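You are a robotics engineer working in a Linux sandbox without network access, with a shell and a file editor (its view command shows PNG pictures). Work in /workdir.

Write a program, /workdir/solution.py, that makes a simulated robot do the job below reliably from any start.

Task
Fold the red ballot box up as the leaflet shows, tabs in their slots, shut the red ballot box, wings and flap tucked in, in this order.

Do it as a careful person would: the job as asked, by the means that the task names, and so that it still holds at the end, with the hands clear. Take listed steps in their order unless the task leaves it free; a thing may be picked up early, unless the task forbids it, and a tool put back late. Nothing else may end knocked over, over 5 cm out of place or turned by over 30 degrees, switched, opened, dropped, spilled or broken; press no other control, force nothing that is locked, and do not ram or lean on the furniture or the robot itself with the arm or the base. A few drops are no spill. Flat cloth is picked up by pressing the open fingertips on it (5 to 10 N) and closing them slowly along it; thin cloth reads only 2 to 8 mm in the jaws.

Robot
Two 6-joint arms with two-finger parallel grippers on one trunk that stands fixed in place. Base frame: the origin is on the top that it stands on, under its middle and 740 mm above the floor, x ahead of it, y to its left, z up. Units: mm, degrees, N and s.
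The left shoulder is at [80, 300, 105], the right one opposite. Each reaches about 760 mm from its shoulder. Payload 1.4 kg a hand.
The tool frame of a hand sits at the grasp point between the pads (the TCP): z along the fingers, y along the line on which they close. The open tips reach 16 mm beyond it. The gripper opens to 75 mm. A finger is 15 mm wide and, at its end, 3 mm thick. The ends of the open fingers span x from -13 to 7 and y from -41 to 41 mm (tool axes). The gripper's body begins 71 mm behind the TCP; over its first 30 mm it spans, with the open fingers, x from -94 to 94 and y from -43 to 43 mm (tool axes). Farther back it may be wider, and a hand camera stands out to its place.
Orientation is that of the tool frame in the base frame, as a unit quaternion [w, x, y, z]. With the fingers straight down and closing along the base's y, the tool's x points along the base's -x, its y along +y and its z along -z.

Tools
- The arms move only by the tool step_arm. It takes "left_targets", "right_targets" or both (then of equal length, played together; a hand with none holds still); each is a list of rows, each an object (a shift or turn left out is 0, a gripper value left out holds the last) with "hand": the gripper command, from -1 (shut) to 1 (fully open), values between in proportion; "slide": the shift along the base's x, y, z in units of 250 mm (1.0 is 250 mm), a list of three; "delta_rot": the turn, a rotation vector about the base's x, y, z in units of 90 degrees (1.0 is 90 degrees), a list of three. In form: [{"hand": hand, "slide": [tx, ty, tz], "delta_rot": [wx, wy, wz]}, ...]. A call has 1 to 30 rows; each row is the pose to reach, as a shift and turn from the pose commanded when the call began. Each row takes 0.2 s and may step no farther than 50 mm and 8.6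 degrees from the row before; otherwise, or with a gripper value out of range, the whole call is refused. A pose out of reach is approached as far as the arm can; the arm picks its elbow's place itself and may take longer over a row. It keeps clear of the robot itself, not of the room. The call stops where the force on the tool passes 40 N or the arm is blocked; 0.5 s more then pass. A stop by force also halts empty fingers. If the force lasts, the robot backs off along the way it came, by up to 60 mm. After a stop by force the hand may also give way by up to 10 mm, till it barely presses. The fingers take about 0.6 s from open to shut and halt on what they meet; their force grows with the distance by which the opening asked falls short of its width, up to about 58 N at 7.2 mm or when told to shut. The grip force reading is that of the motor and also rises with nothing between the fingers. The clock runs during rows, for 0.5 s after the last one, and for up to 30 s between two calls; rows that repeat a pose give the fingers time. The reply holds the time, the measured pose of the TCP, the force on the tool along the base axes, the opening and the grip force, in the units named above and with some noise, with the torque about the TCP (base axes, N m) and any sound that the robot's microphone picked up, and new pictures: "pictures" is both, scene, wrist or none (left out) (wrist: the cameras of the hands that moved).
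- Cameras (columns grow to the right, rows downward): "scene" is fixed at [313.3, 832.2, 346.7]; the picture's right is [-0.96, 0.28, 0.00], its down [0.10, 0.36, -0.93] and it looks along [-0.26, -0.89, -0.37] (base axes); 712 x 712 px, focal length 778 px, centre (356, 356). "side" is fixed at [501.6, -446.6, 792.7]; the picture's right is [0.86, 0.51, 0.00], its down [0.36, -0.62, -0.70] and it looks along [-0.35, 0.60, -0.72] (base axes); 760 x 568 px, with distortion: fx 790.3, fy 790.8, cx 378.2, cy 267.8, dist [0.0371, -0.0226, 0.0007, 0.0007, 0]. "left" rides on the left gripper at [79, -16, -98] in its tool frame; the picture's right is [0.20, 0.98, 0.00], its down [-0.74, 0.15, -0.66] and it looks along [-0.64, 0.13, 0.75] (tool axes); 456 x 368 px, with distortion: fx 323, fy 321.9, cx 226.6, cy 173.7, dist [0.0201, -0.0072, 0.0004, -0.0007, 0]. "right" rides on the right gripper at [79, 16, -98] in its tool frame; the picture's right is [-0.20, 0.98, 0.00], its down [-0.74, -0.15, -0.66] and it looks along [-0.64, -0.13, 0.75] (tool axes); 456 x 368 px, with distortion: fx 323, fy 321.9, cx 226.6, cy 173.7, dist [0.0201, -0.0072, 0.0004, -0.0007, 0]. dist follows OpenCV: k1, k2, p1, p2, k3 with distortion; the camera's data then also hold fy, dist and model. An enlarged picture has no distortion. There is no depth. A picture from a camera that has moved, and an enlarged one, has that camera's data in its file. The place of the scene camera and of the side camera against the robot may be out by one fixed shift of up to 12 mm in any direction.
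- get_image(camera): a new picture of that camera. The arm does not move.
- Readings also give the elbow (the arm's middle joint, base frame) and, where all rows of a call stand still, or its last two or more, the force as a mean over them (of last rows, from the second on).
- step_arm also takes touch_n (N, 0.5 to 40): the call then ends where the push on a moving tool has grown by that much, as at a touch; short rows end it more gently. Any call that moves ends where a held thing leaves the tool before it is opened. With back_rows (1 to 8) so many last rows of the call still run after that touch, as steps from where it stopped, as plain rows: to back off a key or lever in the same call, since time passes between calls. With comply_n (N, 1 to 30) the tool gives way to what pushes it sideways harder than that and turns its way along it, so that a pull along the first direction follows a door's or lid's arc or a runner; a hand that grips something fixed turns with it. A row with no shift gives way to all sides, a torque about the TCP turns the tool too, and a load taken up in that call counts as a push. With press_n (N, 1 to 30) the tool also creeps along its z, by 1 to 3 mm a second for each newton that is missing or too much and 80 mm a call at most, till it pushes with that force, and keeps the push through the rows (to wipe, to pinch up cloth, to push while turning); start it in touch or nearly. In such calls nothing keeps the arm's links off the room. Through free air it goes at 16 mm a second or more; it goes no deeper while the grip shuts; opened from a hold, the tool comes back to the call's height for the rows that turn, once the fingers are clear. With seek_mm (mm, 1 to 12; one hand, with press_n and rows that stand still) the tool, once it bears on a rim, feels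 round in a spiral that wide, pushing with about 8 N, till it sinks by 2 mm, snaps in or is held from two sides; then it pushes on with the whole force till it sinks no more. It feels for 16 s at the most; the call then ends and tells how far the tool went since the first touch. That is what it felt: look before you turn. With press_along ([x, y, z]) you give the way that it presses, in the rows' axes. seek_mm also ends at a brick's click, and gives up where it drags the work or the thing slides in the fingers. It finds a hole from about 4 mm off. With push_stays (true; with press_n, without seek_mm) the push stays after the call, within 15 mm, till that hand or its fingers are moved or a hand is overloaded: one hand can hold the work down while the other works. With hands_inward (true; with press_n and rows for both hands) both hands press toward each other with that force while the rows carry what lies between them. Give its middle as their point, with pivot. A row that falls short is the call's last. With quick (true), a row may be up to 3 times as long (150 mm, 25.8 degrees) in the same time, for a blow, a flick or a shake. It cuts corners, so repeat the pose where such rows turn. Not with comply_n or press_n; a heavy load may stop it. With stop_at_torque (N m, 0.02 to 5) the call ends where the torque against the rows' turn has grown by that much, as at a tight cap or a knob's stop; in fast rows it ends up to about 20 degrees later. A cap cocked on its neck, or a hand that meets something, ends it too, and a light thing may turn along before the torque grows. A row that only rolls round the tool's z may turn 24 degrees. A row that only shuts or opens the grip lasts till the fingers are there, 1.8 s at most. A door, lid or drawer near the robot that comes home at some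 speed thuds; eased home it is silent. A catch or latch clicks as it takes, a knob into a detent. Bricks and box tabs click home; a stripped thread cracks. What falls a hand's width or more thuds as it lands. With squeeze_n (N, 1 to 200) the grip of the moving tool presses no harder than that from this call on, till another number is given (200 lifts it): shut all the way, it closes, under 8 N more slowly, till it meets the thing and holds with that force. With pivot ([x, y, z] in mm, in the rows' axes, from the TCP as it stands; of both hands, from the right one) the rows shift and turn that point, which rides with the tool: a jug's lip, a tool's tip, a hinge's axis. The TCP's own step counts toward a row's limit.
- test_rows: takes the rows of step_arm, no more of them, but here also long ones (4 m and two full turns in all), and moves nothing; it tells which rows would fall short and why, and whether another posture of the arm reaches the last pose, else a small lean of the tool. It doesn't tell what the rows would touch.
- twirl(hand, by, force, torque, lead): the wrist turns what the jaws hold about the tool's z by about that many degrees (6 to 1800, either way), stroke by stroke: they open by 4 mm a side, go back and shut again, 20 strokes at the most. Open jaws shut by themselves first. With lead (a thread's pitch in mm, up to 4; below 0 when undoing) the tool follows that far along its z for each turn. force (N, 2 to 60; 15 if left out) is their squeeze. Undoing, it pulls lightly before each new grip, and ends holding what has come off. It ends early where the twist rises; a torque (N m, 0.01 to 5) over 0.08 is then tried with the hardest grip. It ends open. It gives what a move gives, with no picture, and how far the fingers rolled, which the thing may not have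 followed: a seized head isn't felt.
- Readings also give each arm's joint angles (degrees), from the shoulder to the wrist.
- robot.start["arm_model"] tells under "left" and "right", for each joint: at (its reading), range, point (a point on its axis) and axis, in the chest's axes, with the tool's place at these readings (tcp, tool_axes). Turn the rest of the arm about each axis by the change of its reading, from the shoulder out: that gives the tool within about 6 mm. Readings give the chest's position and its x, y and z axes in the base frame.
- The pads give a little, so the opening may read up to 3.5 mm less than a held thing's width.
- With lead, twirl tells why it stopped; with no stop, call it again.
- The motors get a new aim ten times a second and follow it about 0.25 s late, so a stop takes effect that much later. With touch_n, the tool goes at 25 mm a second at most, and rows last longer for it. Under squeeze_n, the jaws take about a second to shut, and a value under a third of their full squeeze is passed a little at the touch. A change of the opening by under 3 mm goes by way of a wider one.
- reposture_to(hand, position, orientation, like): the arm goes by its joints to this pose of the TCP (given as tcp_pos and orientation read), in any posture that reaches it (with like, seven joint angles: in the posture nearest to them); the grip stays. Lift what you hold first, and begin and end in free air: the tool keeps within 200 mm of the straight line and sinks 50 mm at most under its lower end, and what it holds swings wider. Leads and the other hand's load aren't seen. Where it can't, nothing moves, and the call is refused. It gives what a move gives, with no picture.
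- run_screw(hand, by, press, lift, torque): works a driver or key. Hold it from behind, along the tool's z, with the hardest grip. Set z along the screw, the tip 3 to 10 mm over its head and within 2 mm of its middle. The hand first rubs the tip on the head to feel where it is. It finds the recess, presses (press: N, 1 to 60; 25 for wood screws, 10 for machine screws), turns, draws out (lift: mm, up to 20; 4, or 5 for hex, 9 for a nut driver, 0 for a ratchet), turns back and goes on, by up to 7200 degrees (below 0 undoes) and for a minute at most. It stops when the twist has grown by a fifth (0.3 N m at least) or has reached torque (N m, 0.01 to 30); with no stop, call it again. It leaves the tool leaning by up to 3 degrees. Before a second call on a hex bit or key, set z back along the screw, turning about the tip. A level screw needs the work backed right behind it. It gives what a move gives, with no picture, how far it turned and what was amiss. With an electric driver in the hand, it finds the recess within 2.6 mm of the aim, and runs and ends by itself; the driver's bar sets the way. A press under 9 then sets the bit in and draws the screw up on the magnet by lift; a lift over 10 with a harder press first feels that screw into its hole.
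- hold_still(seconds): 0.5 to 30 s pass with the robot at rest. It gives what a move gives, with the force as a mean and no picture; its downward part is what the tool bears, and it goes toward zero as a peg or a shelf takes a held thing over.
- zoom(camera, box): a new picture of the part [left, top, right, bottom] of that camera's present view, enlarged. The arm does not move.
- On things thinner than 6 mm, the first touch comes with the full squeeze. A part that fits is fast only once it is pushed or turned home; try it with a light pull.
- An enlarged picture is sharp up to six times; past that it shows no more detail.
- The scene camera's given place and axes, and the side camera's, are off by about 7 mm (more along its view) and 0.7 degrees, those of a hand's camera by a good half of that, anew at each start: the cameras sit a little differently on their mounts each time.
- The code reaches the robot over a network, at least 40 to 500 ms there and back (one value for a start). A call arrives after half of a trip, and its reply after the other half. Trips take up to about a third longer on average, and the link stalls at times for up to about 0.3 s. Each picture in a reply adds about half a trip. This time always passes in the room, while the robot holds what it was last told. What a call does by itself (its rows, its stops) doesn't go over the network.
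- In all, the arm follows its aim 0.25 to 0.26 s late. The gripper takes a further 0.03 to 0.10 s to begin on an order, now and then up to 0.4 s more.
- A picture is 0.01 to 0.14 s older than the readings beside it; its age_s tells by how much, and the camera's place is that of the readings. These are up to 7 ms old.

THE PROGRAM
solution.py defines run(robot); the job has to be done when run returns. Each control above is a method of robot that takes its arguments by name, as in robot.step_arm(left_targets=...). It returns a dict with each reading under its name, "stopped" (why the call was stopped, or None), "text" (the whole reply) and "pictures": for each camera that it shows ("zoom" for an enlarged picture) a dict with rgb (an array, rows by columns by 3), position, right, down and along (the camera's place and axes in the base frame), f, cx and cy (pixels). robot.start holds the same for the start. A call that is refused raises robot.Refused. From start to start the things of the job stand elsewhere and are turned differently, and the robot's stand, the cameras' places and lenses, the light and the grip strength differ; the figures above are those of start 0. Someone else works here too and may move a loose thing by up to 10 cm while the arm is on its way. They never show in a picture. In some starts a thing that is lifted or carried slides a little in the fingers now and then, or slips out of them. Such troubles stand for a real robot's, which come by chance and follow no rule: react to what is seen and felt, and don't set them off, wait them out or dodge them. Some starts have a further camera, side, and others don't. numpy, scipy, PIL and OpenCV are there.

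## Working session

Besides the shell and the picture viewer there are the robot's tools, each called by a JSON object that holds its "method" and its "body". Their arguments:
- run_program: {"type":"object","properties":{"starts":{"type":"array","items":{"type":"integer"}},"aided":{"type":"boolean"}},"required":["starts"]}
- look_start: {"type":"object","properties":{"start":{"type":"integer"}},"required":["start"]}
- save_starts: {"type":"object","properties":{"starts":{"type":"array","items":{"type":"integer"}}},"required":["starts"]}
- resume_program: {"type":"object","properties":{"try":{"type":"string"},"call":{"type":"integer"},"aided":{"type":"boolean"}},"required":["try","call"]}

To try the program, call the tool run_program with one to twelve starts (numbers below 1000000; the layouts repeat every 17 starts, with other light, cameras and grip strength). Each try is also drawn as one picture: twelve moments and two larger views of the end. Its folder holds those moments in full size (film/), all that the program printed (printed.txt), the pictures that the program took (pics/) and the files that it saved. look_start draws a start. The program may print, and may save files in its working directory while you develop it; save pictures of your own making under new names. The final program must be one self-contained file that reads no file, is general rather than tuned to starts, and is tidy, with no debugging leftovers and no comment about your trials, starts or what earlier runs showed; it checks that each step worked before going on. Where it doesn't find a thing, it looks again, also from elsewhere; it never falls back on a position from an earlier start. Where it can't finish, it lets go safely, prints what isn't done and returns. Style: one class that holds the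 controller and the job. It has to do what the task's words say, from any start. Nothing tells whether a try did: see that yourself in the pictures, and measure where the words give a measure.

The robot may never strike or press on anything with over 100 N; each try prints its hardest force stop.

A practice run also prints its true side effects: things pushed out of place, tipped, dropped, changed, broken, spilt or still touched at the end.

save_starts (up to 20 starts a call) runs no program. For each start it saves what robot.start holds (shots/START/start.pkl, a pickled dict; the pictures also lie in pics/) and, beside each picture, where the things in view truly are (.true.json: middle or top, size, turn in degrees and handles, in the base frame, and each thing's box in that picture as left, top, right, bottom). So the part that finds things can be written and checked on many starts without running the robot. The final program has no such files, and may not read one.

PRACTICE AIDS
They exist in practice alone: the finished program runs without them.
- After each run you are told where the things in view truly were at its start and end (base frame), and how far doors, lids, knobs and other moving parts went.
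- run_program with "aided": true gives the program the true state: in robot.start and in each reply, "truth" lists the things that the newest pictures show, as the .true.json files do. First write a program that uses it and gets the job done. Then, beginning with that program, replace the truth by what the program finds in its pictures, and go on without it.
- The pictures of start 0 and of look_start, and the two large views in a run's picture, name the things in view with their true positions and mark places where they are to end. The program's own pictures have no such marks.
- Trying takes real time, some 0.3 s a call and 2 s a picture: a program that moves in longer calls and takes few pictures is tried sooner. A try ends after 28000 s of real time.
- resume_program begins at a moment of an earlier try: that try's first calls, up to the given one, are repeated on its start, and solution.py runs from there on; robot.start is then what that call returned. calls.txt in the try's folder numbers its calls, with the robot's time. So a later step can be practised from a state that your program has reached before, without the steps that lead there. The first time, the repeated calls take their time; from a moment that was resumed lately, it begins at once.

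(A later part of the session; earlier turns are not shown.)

{"method": "run_program", "body": {"starts": [18,20,22,24,26,27], "aided": true}}

```text
start 18: the program ran to its end; ended at 634 s after 279 calls; force stops 0; side effects: none; picture: runs/058_start18/film.png
truly, at the start (base frame, mm): red ballot box middle [133.0, -30.0, 2.0], turned 78.0 degrees; red ballot box left front ear middle [194.0, -165.0, 2.0], turned to -0.0 degrees (shut 90.0, open 0.0); red ballot box right inner wall middle [173.0, 165.0, 2.0], turned to 0.0 degrees (shut 90.0, open 0.0); red ballot box right front ear middle [242.0, 70.0, 2.0], turned to -0.0 degrees (shut 90.0, open 0.0); red ballot box right wall top middle [166.0, 131.0, 2.0], turned to 0.0 degrees (shut 90.0, open 0.0); red ballot box right outer wall middle [159.0, 97.0, 2.0], turned to -0.0 degrees (shut 90.0, open 0.0); red ballot box front wall middle [219.0, -48.0, 2.0], turned to 0.0 degrees (shut 90.0, open 0.0); red ballot box left inner wall middle [94.0, -225.0, 2.0], turned to 0.0 degrees (shut 90.0, open 0.0); red ballot box left wall top middle [100.0, -192.0, 2.0], turned to 0.0 degrees (shut 90.0, open 0.0); red ballot box left outer wall middle [107.0, -158.0, 2.0], turned to -0.0 degrees (shut 90.0, open 0.0); red ballot box right back ear middle [73.0, 105.0, 2.0], turned to -0.0 degrees (shut 90.0, open 0.0); red ballot box left back ear middle [25.0, -130.0, 2.0], turned to 0.0 degrees (shut 90.0, open 0.0)
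truly, at the end (base frame, mm): red ballot box middle [236.0, -6.0, 2.0], turned -105.0 degrees; red ballot box right lid wing middle [296.0, -136.0, 113.0], turned to -1.0 degrees (shut 90.0, open 0.0); red ballot box left lid wing middle [352.0, 78.0, 113.0], turned to 0.9 degrees (shut 90.0, open 0.0); red ballot box tuck flap middle [360.0, -38.0, 187.0], turned to 0.6 degrees (shut 90.0, open 0.0); red ballot box left front ear middle [223.0, 96.0, 36.0], turned to 89.4 degrees (shut 90.0, open 0.0); red ballot box lid middle [324.0, -29.0, 113.0], turned to -17.9 degrees (shut 90.0, open 0.0); red ballot box right back ear middle [280.0, -136.0, 29.0], turned to -36.7 degrees (shut 90.0, open 0.0); red ballot box right front ear middle [144.0, -105.0, 31.0], turned to -0.9 degrees (shut 90.0, open 0.0); red ballot box right wall top middle [194.0, -165.0, 2.0], turned to 0.5 degrees (shut 90.0, open 0.0); red ballot box right outer wall middle [203.0, -131.0, 2.0], turned to 0.2 degrees (shut 90.0, open 0.0); red ballot box right inner wall middle [185.0, -198.0, 2.0], turned to -0.0 degrees (shut 90.0, open 0.0); red ballot box left outer wall middle [269.0, 120.0, 2.0], turned to 0.2 degrees (shut 90.0, open 0.0); red ballot box left wall top middle [278.0, 154.0, 2.0], turned to 0.8 degrees (shut 90.0, open 0.0); red ballot box front wall middle [175.0, 11.0, 32.0], turned to 77.6 degrees (shut 90.0, open 0.0); red ballot box left inner wall middle [287.0, 187.0, 3.0], turned to 0.9 degrees (shut 90.0, open 0.0); red ballot box left back ear middle [339.0, 86.0, 29.0], turned to -36.8 degrees (shut 90.0, open 0.0)
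truly, parts that move: red ballot box left front ear turns from 90 (shut) to 0 (open) degrees: -0 at the start, -3.4 to 165.2 on the way, 89.4 at the end; red ballot box right inner wall turns from 90 (shut) to 0 (open) degrees: 0 at the start, 0 to 0 on the way, -0 at the end; red ballot box right front ear turns from 90 (shut) to 0 (open) degrees: -0 at the start, -3.4 to -0 on the way, -0.9 at the end; red ballot box right wall top turns from 90 (shut) to 0 (open) degrees: 0 at the start, 0 to 0.8 on the way, 0.5 at the end; red ballot box right outer wall turns from 90 (shut) to 0 (open) degrees: -0 at the start, -0.1 to 1.7 on the way, 0.2 at the end; red ballot box front wall turns from 90 (shut) to 0 (open) degrees: 0 at the start, 0 to 136.4 on the way, 77.6 at the end; red ballot box left inner wall turns from 90 (shut) to 0 (open) degrees: 0 at the start, 0 to 1.9 on the way, 0.9 at the end; red ballot box left wall top turns from 90 (shut) to 0 (open) degrees: 0 at the start, 0 to 4.8 on the way, 0.8 at the end
UNFINISHED the back ear is not folded in n 279 t 632.2 real 786

start 20: the program ran to its end; ended at 811 s after 409 calls; force stops 4, the hardest at 40 N; side effects: none; picture: runs/058_start20/film.png
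truly, at the start (base frame, mm): red ballot box middle [138.0, 46.0, 2.0], turned 86.0 degrees; red ballot box right front ear middle [233.0, 159.0, 2.0], turned to -0.0 degrees (shut 90.0, open 0.0); red ballot box right inner wall middle [152.0, 244.0, 2.0], turned to 0.0 degrees (shut 90.0, open 0.0); red ballot box right wall top middle [150.0, 210.0, 2.0], turned to 0.0 degrees (shut 90.0, open 0.0); red ballot box right outer wall middle [147.0, 175.0, 2.0], turned to -0.0 degrees (shut 90.0, open 0.0); red ballot box left front ear middle [216.0, -80.0, 2.0], turned to -0.0 degrees (shut 90.0, open 0.0); red ballot box front wall middle [226.0, 40.0, 2.0], turned to 0.0 degrees (shut 90.0, open 0.0); red ballot box left inner wall middle [124.0, -153.0, 2.0], turned to 0.0 degrees (shut 90.0, open 0.0); red ballot box left wall top middle [127.0, -119.0, 2.0], turned to 0.0 degrees (shut 90.0, open 0.0); red ballot box left outer wall middle [129.0, -84.0, 2.0], turned to -0.0 degrees (shut 90.0, open 0.0); red ballot box right back ear middle [60.0, 171.0, 2.0], turned to -0.0 degrees (shut 90.0, open 0.0); red ballot box left back ear middle [43.0, -68.0, 2.0], turned to 0.0 degrees (shut 90.0, open 0.0); red ballot box back wall middle [50.0, 52.0, 2.0], turned to -0.0 degrees (shut 90.0, open 0.0)
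truly, at the end (base frame, mm): red ballot box middle [232.0, -5.0, 2.0], turned -105.0 degrees; red ballot box right lid wing middle [279.0, -131.0, 118.0], turned to -0.8 degrees (shut 90.0, open 0.0); red ballot box left lid wing middle [334.0, 83.0, 118.0], turned to 1.1 degrees (shut 90.0, open 0.0); red ballot box tuck flap middle [327.0, -29.0, 197.0], turned to 0.4 degrees (shut 90.0, open 0.0); red ballot box left wall top middle [256.0, 88.0, 65.0], turned to 90.3 degrees (shut 90.0, open 0.0); red ballot box lid middle [307.0, -24.0, 118.0], turned to -9.2 degrees (shut 90.0, open 0.0); red ballot box left front ear middle [225.0, 95.0, 32.0], turned to 89.5 degrees (shut 90.0, open 0.0); red ballot box right back ear middle [266.0, -136.0, 31.0], turned to -16.2 degrees (shut 90.0, open 0.0); red ballot box left outer wall middle [257.0, 91.0, 33.0], turned to 89.5 degrees (shut 90.0, open 0.0); red ballot box left inner wall middle [255.0, 84.0, 34.0], turned to 89.1 degrees (shut 90.0, open 0.0); red ballot box right front ear middle [147.0, -107.0, 32.0], turned to -0.8 degrees (shut 90.0, open 0.0); red ballot box left back ear middle [289.0, 79.0, 34.0], turned to 89.5 degrees (shut 90.0, open 0.0); red ballot box right wall top middle [191.0, -164.0, 2.0], turned to 0.8 degrees (shut 90.0, open 0.0); red ballot box right outer wall middle [199.0, -130.0, 2.0], turned to 0.1 degrees (shut 90.0, open 0.0); red ballot box right inner wall middle [182.0, -197.0, 2.0], turned to 0.4 degrees (shut 90.0, open 0.0); red ballot box front wall middle [177.0, 10.0, 33.0], turned to 90.3 degrees (shut 90.0, open 0.0)
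truly, parts that move: red ballot box right front ear turns from 90 (shut) to 0 (open) degrees: -0 at the start, -5 to 0.1 on the way, -0.8 at the end; red ballot box right inner wall turns from 90 (shut) to 0 (open) degrees: 0 at the start, 0 to 0.5 on the way, 0.4 at the end; red ballot box right wall top turns from 90 (shut) to 0 (open) degrees: 0 at the start, 0 to 4.6 on the way, 0.8 at the end; red ballot box right outer wall turns from 90 (shut) to 0 (open) degrees: -0 at the start, -0.1 to 2.7 on the way, 0.1 at the end; red ballot box left front ear turns from 90 (shut) to 0 (open) degrees: -0 at the start, -5 to 166.7 on the way, 89.5 at the end; red ballot box front wall turns from 90 (shut) to 0 (open) degrees: 0 at the start, 0 to 137.3 on the way, 90.3 at the end; red ballot box left inner wall turns from 90 (shut) to 0 (open) degrees: 0 at the start, 0 to 110.5 on the way, 89.1 at the end; red ballot box left wall top turns from 90 (shut) to 0 (open) degrees: 0 at the start, 0 to 92.5 on the way, 90.3 at the end
UNFINISHED the tabs are not in their slots n 409 t 810.6 real 1075

start 22: the program ran to its end; ended at 984 s after 398 calls; force stops 3, the hardest at 40 N; side effects: none; picture: runs/058_start22/film.png
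truly, at the start (base frame, mm): red ballot box middle [218.0, 98.0, 2.0], turned 114.0 degrees; red ballot box right front ear middle [249.0, 243.0, 2.0], turned to -0.0 degrees (shut 90.0, open 0.0); red ballot box front wall middle [298.0, 133.0, 2.0], turned to 0.0 degrees (shut 90.0, open 0.0); red ballot box left inner wall middle [297.0, -85.0, 2.0], turned to 0.0 degrees (shut 90.0, open 0.0); red ballot box right outer wall middle [166.0, 217.0, 2.0], turned to -0.0 degrees (shut 90.0, open 0.0); red ballot box right wall top middle [152.0, 249.0, 2.0], turned to 0.0 degrees (shut 90.0, open 0.0); red ballot box right inner wall middle [138.0, 281.0, 2.0], turned to 0.0 degrees (shut 90.0, open 0.0); red ballot box left wall top middle [284.0, -53.0, 2.0], turned to 0.0 degrees (shut 90.0, open 0.0); red ballot box left front ear middle [345.0, 23.0, 2.0], turned to -0.0 degrees (shut 90.0, open 0.0); red ballot box left outer wall middle [270.0, -21.0, 2.0], turned to -0.0 degrees (shut 90.0, open 0.0); red ballot box left back ear middle [186.0, -47.0, 2.0], turned to 0.0 degrees (shut 90.0, open 0.0); red ballot box right back ear middle [91.0, 173.0, 2.0], turned to -0.0 degrees (shut 90.0, open 0.0); red ballot box back wall middle [137.0, 63.0, 2.0], turned to -0.0 degrees (shut 90.0, open 0.0); red ballot box left lid wing middle [102.0, -73.0, 2.0], turned to 0.0 degrees (shut 90.0, open 0.0); red ballot box right lid wing middle [14.0, 129.0, 2.0], turned to 0.0 degrees (shut 90.0, open 0.0); red ballot box lid middle [57.0, 28.0, 2.0], turned to -0.0 degrees (shut 90.0, open 0.0)
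truly, at the end (base frame, mm): red ballot box middle [238.0, 1.0, 2.0], turned -76.0 degrees; red ballot box left lid wing middle [286.0, 126.0, 118.0], turned to -0.7 degrees (shut 90.0, open 0.0); red ballot box right lid wing middle [338.0, -88.0, 118.0], turned to 0.9 degrees (shut 90.0, open 0.0); red ballot box right wall top middle [260.0, -92.0, 65.0], turned to 81.1 degrees (shut 90.0, open 0.0); red ballot box tuck flap middle [331.0, 24.0, 198.0], turned to 0.4 degrees (shut 90.0, open 0.0); red ballot box lid middle [312.0, 19.0, 118.0], turned to -7.0 degrees (shut 90.0, open 0.0); red ballot box right front ear middle [230.0, -99.0, 31.0], turned to 89.5 degrees (shut 90.0, open 0.0); red ballot box right inner wall middle [259.0, -88.0, 35.0], turned to 98.2 degrees (shut 90.0, open 0.0); red ballot box right outer wall middle [261.0, -95.0, 33.0], turned to 89.6 degrees (shut 90.0, open 0.0); red ballot box left back ear middle [272.0, 132.0, 31.0], turned to -10.0 degrees (shut 90.0, open 0.0); red ballot box left front ear middle [154.0, 104.0, 32.0], turned to -0.6 degrees (shut 90.0, open 0.0); red ballot box right back ear middle [294.0, -83.0, 34.0], turned to 89.5 degrees (shut 90.0, open 0.0); red ballot box left wall top middle [198.0, 161.0, 2.0], turned to 0.7 degrees (shut 90.0, open 0.0); red ballot box left outer wall middle [207.0, 127.0, 2.0], turned to 0.0 degrees (shut 90.0, open 0.0); red ballot box left inner wall middle [190.0, 194.0, 2.0], turned to 0.2 degrees (shut 90.0, open 0.0); red ballot box front wall middle [183.0, -13.0, 33.0], turned to 90.5 degrees (shut 90.0, open 0.0)
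truly, parts that move: red ballot box right front ear turns from 90 (shut) to 0 (open) degrees: -0 at the start, -0.1 to 160.1 on the way, 89.5 at the end; red ballot box front wall turns from 90 (shut) to 0 (open) degrees: 0 at the start, 0 to 134.2 on the way, 90.5 at the end; red ballot box left inner wall turns from 90 (shut) to 0 (open) degrees: 0 at the start, -0.2 to 0.4 on the way, 0.2 at the end; red ballot box right outer wall turns from 90 (shut) to 0 (open) degrees: -0 at the start, -0 to 90.4 on the way, 89.6 at the end; red ballot box right wall top turns from 90 (shut) to 0 (open) degrees: 0 at the start, 0 to 91.3 on the way, 81.1 at the end; red ballot box right inner wall turns from 90 (shut) to 0 (open) degrees: 0 at the start, 0 to 111.3 on the way, 98.2 at the end; red ballot box left wall top turns from 90 (shut) to 0 (open) degrees: 0 at the start, 0 to 3.8 on the way, 0.7 at the end; red ballot box left front ear turns from 90 (shut) to 0 (open) degrees: -0 at the start, -0.9 to -0 on the way, -0.6 at the end
UNFINISHED the tabs are not in their slots n 398 t 981.2 real 1283

start 24: the program ran to its end; ended at 1266 s after 461 calls; force stops 0; side effects: none; picture: runs/058_start24/film.png
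truly, at the start (base frame, mm): red ballot box middle [189.0, 48.0, 2.0], turned 68.0 degrees; red ballot box right inner wall middle [262.0, 233.0, 2.0], turned to 0.0 degrees (shut 90.0, open 0.0); red ballot box right wall top middle [250.0, 202.0, 2.0], turned to 0.0 degrees (shut 90.0, open 0.0); red ballot box right front ear middle [314.0, 128.0, 2.0], turned to -0.0 degrees (shut 90.0, open 0.0); red ballot box right outer wall middle [237.0, 169.0, 2.0], turned to -0.0 degrees (shut 90.0, open 0.0); red ballot box left front ear middle [226.0, -95.0, 2.0], turned to -0.0 degrees (shut 90.0, open 0.0); red ballot box right back ear middle [153.0, 192.0, 2.0], turned to -0.0 degrees (shut 90.0, open 0.0); red ballot box front wall middle [271.0, 16.0, 2.0], turned to 0.0 degrees (shut 90.0, open 0.0); red ballot box left inner wall middle [116.0, -137.0, 2.0], turned to 0.0 degrees (shut 90.0, open 0.0); red ballot box left wall top middle [129.0, -105.0, 2.0], turned to 0.0 degrees (shut 90.0, open 0.0); red ballot box right lid wing middle [67.0, 215.0, 2.0], turned to 0.0 degrees (shut 90.0, open 0.0); red ballot box left outer wall middle [142.0, -73.0, 2.0], turned to -0.0 degrees (shut 90.0, open 0.0); red ballot box back wall middle [107.0, 81.0, 2.0], turned to -0.0 degrees (shut 90.0, open 0.0); red ballot box lid middle [27.0, 112.0, 2.0], turned to -0.0 degrees (shut 90.0, open 0.0); red ballot box left back ear middle [65.0, -32.0, 2.0], turned to 0.0 degrees (shut 90.0, open 0.0)
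truly, at the end (base frame, mm): red ballot box middle [224.0, 10.0, 2.0], turned -74.0 degrees; red ballot box left lid wing middle [276.0, 138.0, 115.0], turned to -1.2 degrees (shut 90.0, open 0.0); red ballot box left wall top middle [199.0, 101.0, 65.0], turned to 83.0 degrees (shut 90.0, open 0.0); red ballot box right lid wing middle [335.0, -74.0, 115.0], turned to -0.5 degrees (shut 90.0, open 0.0); red ballot box tuck flap middle [336.0, 41.0, 191.0], turned to 0.3 degrees (shut 90.0, open 0.0); red ballot box lid middle [305.0, 32.0, 115.0], turned to -17.7 degrees (shut 90.0, open 0.0); red ballot box right front ear middle [219.0, -89.0, 32.0], turned to 93.1 degrees (shut 90.0, open 0.0); red ballot box left back ear middle [232.0, 110.0, 34.0], turned to 89.5 degrees (shut 90.0, open 0.0); red ballot box left outer wall middle [198.0, 104.0, 33.0], turned to 89.6 degrees (shut 90.0, open 0.0); red ballot box left inner wall middle [200.0, 98.0, 34.0], turned to 96.3 degrees (shut 90.0, open 0.0); red ballot box left front ear middle [168.0, 93.0, 32.0], turned to 89.5 degrees (shut 90.0, open 0.0); red ballot box front wall middle [170.0, -6.0, 33.0], turned to 89.9 degrees (shut 90.0, open 0.0); red ballot box right outer wall middle [259.0, -116.0, 2.0], turned to 0.4 degrees (shut 90.0, open 0.0); red ballot box right wall top middle [268.0, -149.0, 2.0], turned to 0.7 degrees (shut 90.0, open 0.0); red ballot box right back ear middle [326.0, -82.0, 30.0], turned to -34.3 degrees (shut 90.0, open 0.0); red ballot box right inner wall middle [277.0, -182.0, 3.0], turned to 0.1 degrees (shut 90.0, open 0.0)
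truly, parts that move: red ballot box right inner wall turns from 90 (shut) to 0 (open) degrees: 0 at the start, -0.1 to 0.3 on the way, 0.1 at the end; red ballot box right wall top turns from 90 (shut) to 0 (open) degrees: 0 at the start, 0 to 4.4 on the way, 0.7 at the end; red ballot box right front ear turns from 90 (shut) to 0 (open) degrees: -0 at the start, -4.2 to 167.1 on the way, 93.1 at the end; red ballot box right outer wall turns from 90 (shut) to 0 (open) degrees: -0 at the start, -0.1 to 2.7 on the way, 0.4 at the end; red ballot box left front ear turns from 90 (shut) to 0 (open) degrees: -0 at the start, -27.5 to 162.1 on the way, 89.5 at the end; red ballot box right back ear turns from 90 (shut) to 0 (open) degrees: -0 at the start, -71.8 to 0.5 on the way, -34.3 at the end; red ballot box front wall turns from 90 (shut) to 0 (open) degrees: 0 at the start, 0 to 136.9 on the way, 89.9 at the end; red ballot box left inner wall turns from 90 (shut) to 0 (open) degrees: 0 at the start, 0 to 112 on the way, 96.3 at the end
UNFINISHED the back ear is not folded in n 461 t 1264.8 real 2063

start 26: the program ran to its end; ended at 1157 s after 519 calls; force stops 0; side effects: none; picture: runs/058_start26/film.png
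truly, at the start (base frame, mm): red ballot box middle [214.0, 124.0, 2.0], turned 72.0 degrees; red ballot box right front ear middle [333.0, 212.0, 2.0], turned to -0.0 degrees (shut 90.0, open 0.0); red ballot box right inner wall middle [275.0, 314.0, 2.0], turned to 0.0 degrees (shut 90.0, open 0.0); red ballot box right wall top middle [264.0, 281.0, 2.0], turned to 0.0 degrees (shut 90.0, open 0.0); red ballot box right outer wall middle [254.0, 248.0, 2.0], turned to -0.0 degrees (shut 90.0, open 0.0); red ballot box front wall middle [298.0, 97.0, 2.0], turned to 0.0 degrees (shut 90.0, open 0.0); red ballot box right back ear middle [168.0, 265.0, 2.0], turned to -0.0 degrees (shut 90.0, open 0.0); red ballot box back wall middle [130.0, 151.0, 2.0], turned to -0.0 degrees (shut 90.0, open 0.0); red ballot box left front ear middle [260.0, -16.0, 2.0], turned to -0.0 degrees (shut 90.0, open 0.0); red ballot box right lid wing middle [81.0, 283.0, 2.0], turned to 0.0 degrees (shut 90.0, open 0.0); red ballot box left inner wall middle [153.0, -65.0, 2.0], turned to 0.0 degrees (shut 90.0, open 0.0); red ballot box left wall top middle [164.0, -33.0, 2.0], turned to 0.0 degrees (shut 90.0, open 0.0); red ballot box lid middle [47.0, 178.0, 2.0], turned to -0.0 degrees (shut 90.0, open 0.0); red ballot box left outer wall middle [174.0, 0.0, 2.0], turned to -0.0 degrees (shut 90.0, open 0.0); red ballot box left back ear middle [95.0, 36.0, 2.0], turned to 0.0 degrees (shut 90.0, open 0.0)
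truly, at the end (base frame, mm): red ballot box middle [236.0, -9.0, 2.0], turned -92.0 degrees; red ballot box right wall top middle [232.0, -104.0, 65.0], turned to 86.9 degrees (shut 90.0, open 0.0); red ballot box right outer wall middle [232.0, -107.0, 33.0], turned to 89.6 degrees (shut 90.0, open 0.0); red ballot box right lid wing middle [238.0, -96.0, 39.0], turned to 88.7 degrees (shut 90.0, open 0.0); red ballot box right inner wall middle [233.0, -100.0, 34.0], turned to 92.8 degrees (shut 90.0, open 0.0); red ballot box left wall top middle [240.0, 87.0, 65.0], turned to 83.8 degrees (shut 90.0, open 0.0); red ballot box left outer wall middle [240.0, 90.0, 33.0], turned to 89.6 degrees (shut 90.0, open 0.0); red ballot box left lid wing middle [244.0, 79.0, 39.0], turned to 89.1 degrees (shut 90.0, open 0.0); red ballot box left inner wall middle [240.0, 83.0, 34.0], turned to 95.5 degrees (shut 90.0, open 0.0); red ballot box lid middle [240.0, -9.0, 62.0], turned to 94.9 degrees (shut 90.0, open 0.0); red ballot box back wall middle [294.0, -11.0, 33.0], turned to 87.4 degrees (shut 90.0, open 0.0); red ballot box tuck flap middle [184.0, -7.0, 32.0], turned to 84.3 degrees (shut 90.0, open 0.0); red ballot box front wall middle [180.0, -6.0, 33.0], turned to 91.1 degrees (shut 90.0, open 0.0)
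truly, parts that move: red ballot box right front ear turns from 90 (shut) to 0 (open) degrees: -0 at the start, -1.7 to 159.7 on the way, 89.5 at the end; red ballot box right inner wall turns from 90 (shut) to 0 (open) degrees: 0 at the start, 0 to 111.3 on the way, 92.8 at the end; red ballot box right wall top turns from 90 (shut) to 0 (open) degrees: 0 at the start, 0 to 99.2 on the way, 86.9 at the end; red ballot box right outer wall turns from 90 (shut) to 0 (open) degrees: -0 at the start, -0.1 to 90.4 on the way, 89.6 at the end; red ballot box front wall turns from 90 (shut) to 0 (open) degrees: 0 at the start, 0 to 135.3 on the way, 91.1 at the end; red ballot box right back ear turns from 90 (shut) to 0 (open) degrees: -0 at the start, -64.3 to 161.4 on the way, 89.5 at the end; red ballot box back wall turns from 90 (shut) to 0 (open) degrees: -0 at the start, -0.4 to 157.4 on the way, 87.4 at the end; red ballot box left front ear turns from 90 (shut) to 0 (open) degrees: -0 at the start, -1.7 to 166.1 on the way, 89.5 at the end
DONE n 519 t 1154.1 real 1620

start 27: the program ran to its end; ended at 308 s after 130 calls; force stops 0; side effects: none; picture: runs/058_start27/film.png
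truly, at the start (base frame, mm): red ballot box middle [173.0, -49.0, 2.0], turned 54.0 degrees; red ballot box right inner wall middle [292.0, 111.0, 2.0], turned to 0.0 degrees (shut 90.0, open 0.0); red ballot box left front ear middle [172.0, -197.0, 2.0], turned to -0.0 degrees (shut 90.0, open 0.0); red ballot box front wall middle [244.0, -102.0, 2.0], turned to 0.0 degrees (shut 90.0, open 0.0); red ballot box right wall top middle [271.0, 83.0, 2.0], turned to 0.0 degrees (shut 90.0, open 0.0); red ballot box right outer wall middle [251.0, 55.0, 2.0], turned to -0.0 degrees (shut 90.0, open 0.0); red ballot box right back ear middle [175.0, 99.0, 2.0], turned to -0.0 degrees (shut 90.0, open 0.0); red ballot box right front ear middle [314.0, -4.0, 2.0], turned to -0.0 degrees (shut 90.0, open 0.0); red ballot box left outer wall middle [96.0, -154.0, 2.0], turned to -0.0 degrees (shut 90.0, open 0.0); red ballot box right lid wing middle [98.0, 143.0, 2.0], turned to 0.0 degrees (shut 90.0, open 0.0); red ballot box left wall top middle [76.0, -182.0, 2.0], turned to 0.0 degrees (shut 90.0, open 0.0); red ballot box left inner wall middle [55.0, -210.0, 2.0], turned to 0.0 degrees (shut 90.0, open 0.0); red ballot box back wall middle [103.0, 3.0, 2.0], turned to -0.0 degrees (shut 90.0, open 0.0); red ballot box left back ear middle [33.0, -94.0, 2.0], turned to 0.0 degrees (shut 90.0, open 0.0)
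truly, at the end (base frame, mm): red ballot box middle [276.0, -31.0, 2.0], turned 60.0 degrees; red ballot box right back ear middle [260.0, 116.0, 2.0], turned to 0.0 degrees (shut 90.0, open 0.0); red ballot box left outer wall middle [212.0, -144.0, 2.0], turned to -0.0 degrees (shut 90.0, open 0.0); red ballot box left wall top middle [194.0, -174.0, 2.0], turned to 0.7 degrees (shut 90.0, open 0.0); red ballot box right lid wing middle [179.0, 151.0, 2.0], turned to 0.1 degrees (shut 90.0, open 0.0); red ballot box left inner wall middle [177.0, -204.0, 2.0], turned to 0.0 degrees (shut 90.0, open 0.0); red ballot box left front ear middle [292.0, -178.0, 2.0], turned to 0.0 degrees (shut 90.0, open 0.0); red ballot box back wall middle [200.0, 13.0, 2.0], turned to 0.0 degrees (shut 90.0, open 0.0); red ballot box right outer wall middle [341.0, 82.0, 2.0], turned to -0.0 degrees (shut 90.0, open 0.0); red ballot box left back ear middle [141.0, -92.0, 2.0], turned to 0.1 degrees (shut 90.0, open 0.0); red ballot box lid middle [124.0, 56.0, 2.0], turned to -0.0 degrees (shut 90.0, open 0.0); red ballot box right wall top middle [358.0, 112.0, 2.0], turned to 0.6 degrees (shut 90.0, open 0.0); red ballot box right inner wall middle [375.0, 142.0, 2.0], turned to -0.0 degrees (shut 90.0, open 0.0); red ballot box front wall middle [352.0, -75.0, 2.0], turned to 0.2 degrees (shut 90.0, open 0.0); red ballot box tuck flap middle [53.0, 97.0, 2.0], turned to -0.0 degrees (shut 90.0, open 0.0); red ballot box right front ear middle [411.0, 30.0, 2.0], turned to -0.0 degrees (shut 90.0, open 0.0)
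truly, parts that move: red ballot box right inner wall turns from 90 (shut) to 0 (open) degrees: 0 at the start, 0 to 0 on the way, -0 at the end; red ballot box left front ear turns from 90 (shut) to 0 (open) degrees: -0 at the start, -0 to -0 on the way, 0 at the end; red ballot box front wall turns from 90 (shut) to 0 (open) degrees: 0 at the start, 0 to 0.2 on the way, 0.2 at the end; red ballot box right wall top turns from 90 (shut) to 0 (open) degrees: 0 at the start, 0 to 0.7 on the way, 0.6 at the end; red ballot box right outer wall turns from 90 (shut) to 0 (open) degrees: -0 at the start, -0.1 to -0 on the way, -0 at the end; red ballot box right back ear turns from 90 (shut) to 0 (open) degrees: -0 at the start, -0 to -0 on the way, 0 at the end; red ballot box right front ear turns from 90 (shut) to 0 (open) degrees: -0 at the start, -0 to -0 on the way, -0 at the end; red ballot box left outer wall turns from 90 (shut) to 0 (open) degrees: -0 at the start, -0.1 to -0 on the way, -0 at the end
UNFINISHED the front wall is not raised n 130 t 306.1 real 328
```

```bash
cd /workdir; for s in 18 20 22 24 27; do echo "== $s"; grep -h "Trouble\|ERR\|TEXT\|UNFIN\|still False" runs/058_start$s/log.txt | grep -v "click" | cut -c1-150 | uniq -c | sed 's/^ *//' | tail -14; done
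```

```text
== 18
3 Trouble: the left hand has no room to work.
1 UNFINISHED the back ear is not folded in
== 20
1  see x1 ag0.89 least0.76 12s ERR t-+3
1 TEXT 288 ['stopped in row 2 (left hand): the held thing left the tool; the commanded pose is now the measured one']
1 TEXT 293 ['stopped in row 2 (left hand): the force on the tool passed its limit at 40 N (the readings are from after the stop); the commanded pose is 
1 Trouble: stopped in row 2 (left hand): the force on the tool passed its limit at 40 N (the readings are from after the stop); the commanded pose is no
1 TEXT 327 ['stopped in row 2 (left hand): the force on the tool passed its limit at 40 N (the readings are from after the stop); the commanded pose is 
1 Trouble: stopped in row 2 (left hand): the force on the tool passed its limit at 40 N (the readings are from after the stop); the commanded pose is no
1 TEXT 361 ['stopped in row 2 (left hand): the force on the tool passed its limit at 40 N (the readings are from after the stop); the commanded pose is 
1 Trouble: stopped in row 2 (left hand): the force on the tool passed its limit at 40 N (the readings are from after the stop); the commanded pose is no
1  see x1 ag0.89 least0.78 13s ERR t++3
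1 TEXT 395 ['stopped in row 2 (left hand): the force on the tool passed its limit at 40 N (the readings are from after the stop); the commanded pose is 
1 Trouble: stopped in row 2 (left hand): the force on the tool passed its limit at 40 N (the readings are from after the stop); the commanded pose is no
1 UNFINISHED the tabs are not in their slots
== 22
1  see x1 ag0.90 least0.75 30s ERR t-+3
1 TEXT 275 ['stopped in row 2 (right hand): the held thing left the tool; the commanded pose is now the measured one']
1 TEXT 285 ['stopped in row 2 (right hand): the force on the tool passed its limit at 40 N (the readings are from after the stop); the commanded pose is
1 Trouble: stopped in row 2 (right hand): the force on the tool passed its limit at 40 N (the readings are from after the stop); the commanded pose is n
1  see x1 ag0.89 least0.44 17s ERR t-+3
1  see x1 ag0.89 least0.45 16s ERR t-+4
1 Trouble: stopped in row 2 (right hand): the force on the tool passed its limit at 40 N (the readings are from after the stop); the commanded pose is n
1  see x1 ag0.89 least0.38 20s ERR t-+3
1  see x1 ag0.89 least0.45 14s ERR t-+4
1  see x1 ag0.88 least0.50 23s ERR t-+4
1 TEXT 384 ['stopped in row 2 (right hand): the force on the tool passed its limit at 40 N (the readings are from after the stop); the commanded pose is
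1 Trouble: stopped in row 2 (right hand): the force on the tool passed its limit at 40 N (the readings are from after the stop); the commanded pose is n
1  see x1 ag0.88 least0.35 17s ERR t-+4
1 UNFINISHED the tabs are not in their slots
== 24
1  see x3 ag0.70 least0.32 145s ERR t++3
2 Trouble: the left hand has no room to work.
1  see x3 ag0.77 least0.37 161s ERR t-+3
1  see x1 ag0.75 least0.45 36s ERR o--4 t-+4
1  see x1 ag0.78 least0.54 36s ERR o--4 t-+5
1  see x3 ag0.74 least0.21 156s ERR fe++4 t++3
2 Trouble: the right hand has no room to work.
1  see x1 ag0.90 least0.42 21s ERR t++3
1  see x1 ag0.81 least0.27 23s ERR t++3
1 Trouble: the right hand has no room to work.
1  see x1 ag0.89 least0.40 19s ERR t++3
1 UNFINISHED the back ear is not folded in
== 27
3 Trouble: the right hand has no room to work.
1 UNFINISHED the front wall is not raised
```

```bash
cd /workdir && ./lg 058 20 272 300 170 | grep -v "see x"; echo; ./lg 058 22 268 292 170| grep -v "see x"; echo; grep -h "off\[\([0-9]*\),\1,\1\]" runs/058_start2[46]/log.txt | grep -v "off\[0,0,0" | cut -c1-170; grep -n "click" runs/058_start*/log.txt | cut -c1-80
```

```text
look#277 R[45,-55,23]f[0,0,3]g2 [234,-12,2] -105/0 B=84 L=-7 be+=-16 fe-=89 be-=89 o-=42
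STEP the tabs are not in their slots ['outer-', 'top-', 'inner-'] t 520.0 real 705
 plan left [103,51,100,19,46,18] z [-0,28,-96] x [0,-96,-28] q [52,1,123,39,98,33] 0.2s
 lack[2,-0,1]off[0,0,0]#279 L[-232,-8,31]f[-2,1,-0]g70 [234,-12,2] -105/0 
 lack[-5,2,1]off[2,-0,1]#280 L[-169,-10,86]f[-0,-0,-0]g70 [234,-12,2] -105/0 B=84 L=-7 be+=-16 fe-=89 be-=89 o-=69 t-=2 i-=2
 lack[-2,3,0]off[-3,1,1]#281 L[-128,-12,98]f[-0,1,-0]g70 [234,-12,2] -105/0 B=84 L=-7 be+=-16 fe-=89 be-=89 o-=89 t-=4 i-=3
 lack[3,4,1]off[-4,3,1]#282 L[-103,-13,93]f[-2,-1,1]g70 [234,-12,2] -105/0 B=84 L=-7 be+=-16 fe-=90 be-=90 o-=90 t-=22 i-=14
 lack[4,3,-1]off[-4,3,1]#283 L[-91,-13,82]f[-0,-2,1]g70 [234,-12,2] -105/0 B=84 L=-7 be+=-16 fe-=90 be-=90 o-=90 t-=43 i-=14
 lack[2,2,-0]off[-1,6,0]#284 L[-83,-13,63]f[-1,-1,2]g70 [234,-12,2] -105/0 B=84 L=-7 be+=-16 fe-=90 be-=90 o-=90 t-=70 i-=13
 lack[-1,0,-2]off[0,8,0]#285 L[-74,-12,51]f[-3,-0,4]g54 [234,-12,2] -105/0 B=84 L=-7 be+=-16 fe-=90 be-=90 o-=90 t-=88 i-=14
 lack[-0,-3,-2]off[0,8,-2]#286 L[-78,-10,37]f[-2,-2,3]g45 [234,-12,2] -106/0 B=84 L=-7 be+=-16 fe-=90 be-=90 o-=90 t-=90 i-=35
 lack[0,-5,-3]off[-0,5,-3]#287 L[-84,-9,29]f[-4,-1,5]g32 [234,-12,2] -106/0 B=84 L=-8 be+=-16 fe-=90 be-=90 o-=90 t-=91 i-=57
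TEXT 288 ['stopped in row 2 (left hand): the held thing left the tool; the commanded pose is now the measured one']
 lack[-1,-6,-6]off[-0,1,-6]#289 L[-89,-8,27]f[-5,-1,8]g21 [234,-12,2] -106/0 B=85 L=-8 be+=-16 fe-=90 be-=90 o-=90 t-=92 i-=70
TEXT 292 ['heard: click, click']
 lack[0,0,0]off[30,30,30]#292 L[-92,-8,26]f[0,2,27]g9 [234,-12,2] -106/0 B=84 L=-8 be+=-16
TEXT 293 ['stopped in row 2 (left hand): the force on the tool passed its limit at 40 N (the readings are from after the stop); the commanded pose is now the measured one
Trouble: stopped in row 2 (left hand): the force on the tool passed its limit at 40 N (the readings are from after the stop); the commanded pose is now the measured one.

 lack[2,2,3]off[2,1,-0]#268 R[128,-23,96]f[1,1,-1]g70 [243,6,2] -76/0 B=83 L=-5 fe+=90 be+=91 o+=89 t+=4 i+=3 be-=-10
 lack[-6,3,2]off[3,3,2]#269 R[106,-25,92]f[4,-1,1]g70 [243,6,2] -76/0 B=83 L=-5 fe+=90 be+=91 o+=90 t+=21 i+=14 be-=-10
 lack[-6,3,-1]off[3,3,2]#270 R[93,-25,82]f[1,0,2]g70 [243,6,2] -76/0 B=83 L=-5 fe+=90 be+=91 o+=90 t+=43 i+=14 be-=-10
 lack[-4,3,0]off[-2,5,1]#271 R[84,-26,63]f[1,-0,2]g70 [243,6,2] -76/0 B=83 L=-5 fe+=90 be+=91 o+=90 t+=72 i+=13 be-=-10
 lack[1,-1,-2]off[-5,7,1]#272 R[73,-23,50]f[4,-1,3]g54 [243,6,2] -76/0 B=83 L=-5 fe+=90 be+=92 o+=90 t+=85 i+=19 be-=-10
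 lack[1,-3,-4]off[-4,7,-0]#273 R[77,-22,39]f[3,-0,4]g45 [243,6,2] -76/0 B=84 L=-5 fe+=90 be+=91 o+=90 t+=89 i+=35 be-=-10
 lack[2,-5,-1]off[-3,4,-3]#274 R[82,-21,28]f[3,-1,5]g34 [243,7,2] -75/0 B=84 L=-5 fe+=90 be+=90 o+=90 t+=91 i+=57 be-=-10
TEXT 275 ['stopped in row 2 (right hand): the held thing left the tool; the commanded pose is now the measured one']
 lack[3,-5,-3]off[-2,0,-4]#276 R[87,-21,24]f[4,0,8]g22 [243,7,2] -75/0 B=84 L=-5 fe+=90 be+=90 o+=90 t+=89 i+=74 be-=-10
 lack[0,0,0]off[32,32,32]#279 R[92,-19,24]f[-1,2,27]g9 [242,8,2] -75/0 B=83 L=-5 fe+=90 be+=90 o+=90 t+=70 i+=110 be-=-10
 lack[0,0,0]off[34,34,34]#284 R[96,-33,16]f[-1,2,26]g9 [241,3,2] -76/0 B=83 L=-5 fe+=90 be+=90 o+=90 t+=76 i+=104 be-=-10
TEXT 285 ['stopped in row 2 (right hand): the force on the tool passed its limit at 40 N (the readings are from after the stop); the commanded pose is now the measured on
Trouble: stopped in row 2 (right hand): the force on the tool passed its limit at 40 N (the readings are from after the stop); the commanded pose is now the measured one.

 lack[0,0,0]off[31,31,31]#335 L[-95,-18,27]f[-0,-1,28]g9 [221,4,2] -104/0 B=86 L=-14 be+=-34
 lack[0,0,0]off[31,31,31]#273 L[-94,-20,21]f[1,2,23]g9 [238,-17,2] -106/0 B=87 L=-10 be+=-33
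 lack[0,0,0]off[32,32,32]#368 R[93,-19,26]f[-1,1,26]g9 [240,1,2] -74/0 B=86 L=-10
runs/058_start20/log.txt:133:TEXT 292 ['heard: click, click']
runs/058_start22/log.txt:143:TEXT 319 ['heard: click, click', 'stopped in row 2 
runs/058_start24/log.txt:145:TEXT 335 ['heard: click, click']
runs/058_start26/log.txt:127:TEXT 272 ['heard: click, click']
runs/058_start26/log.txt:186:TEXT 368 ['heard: click, click']
```

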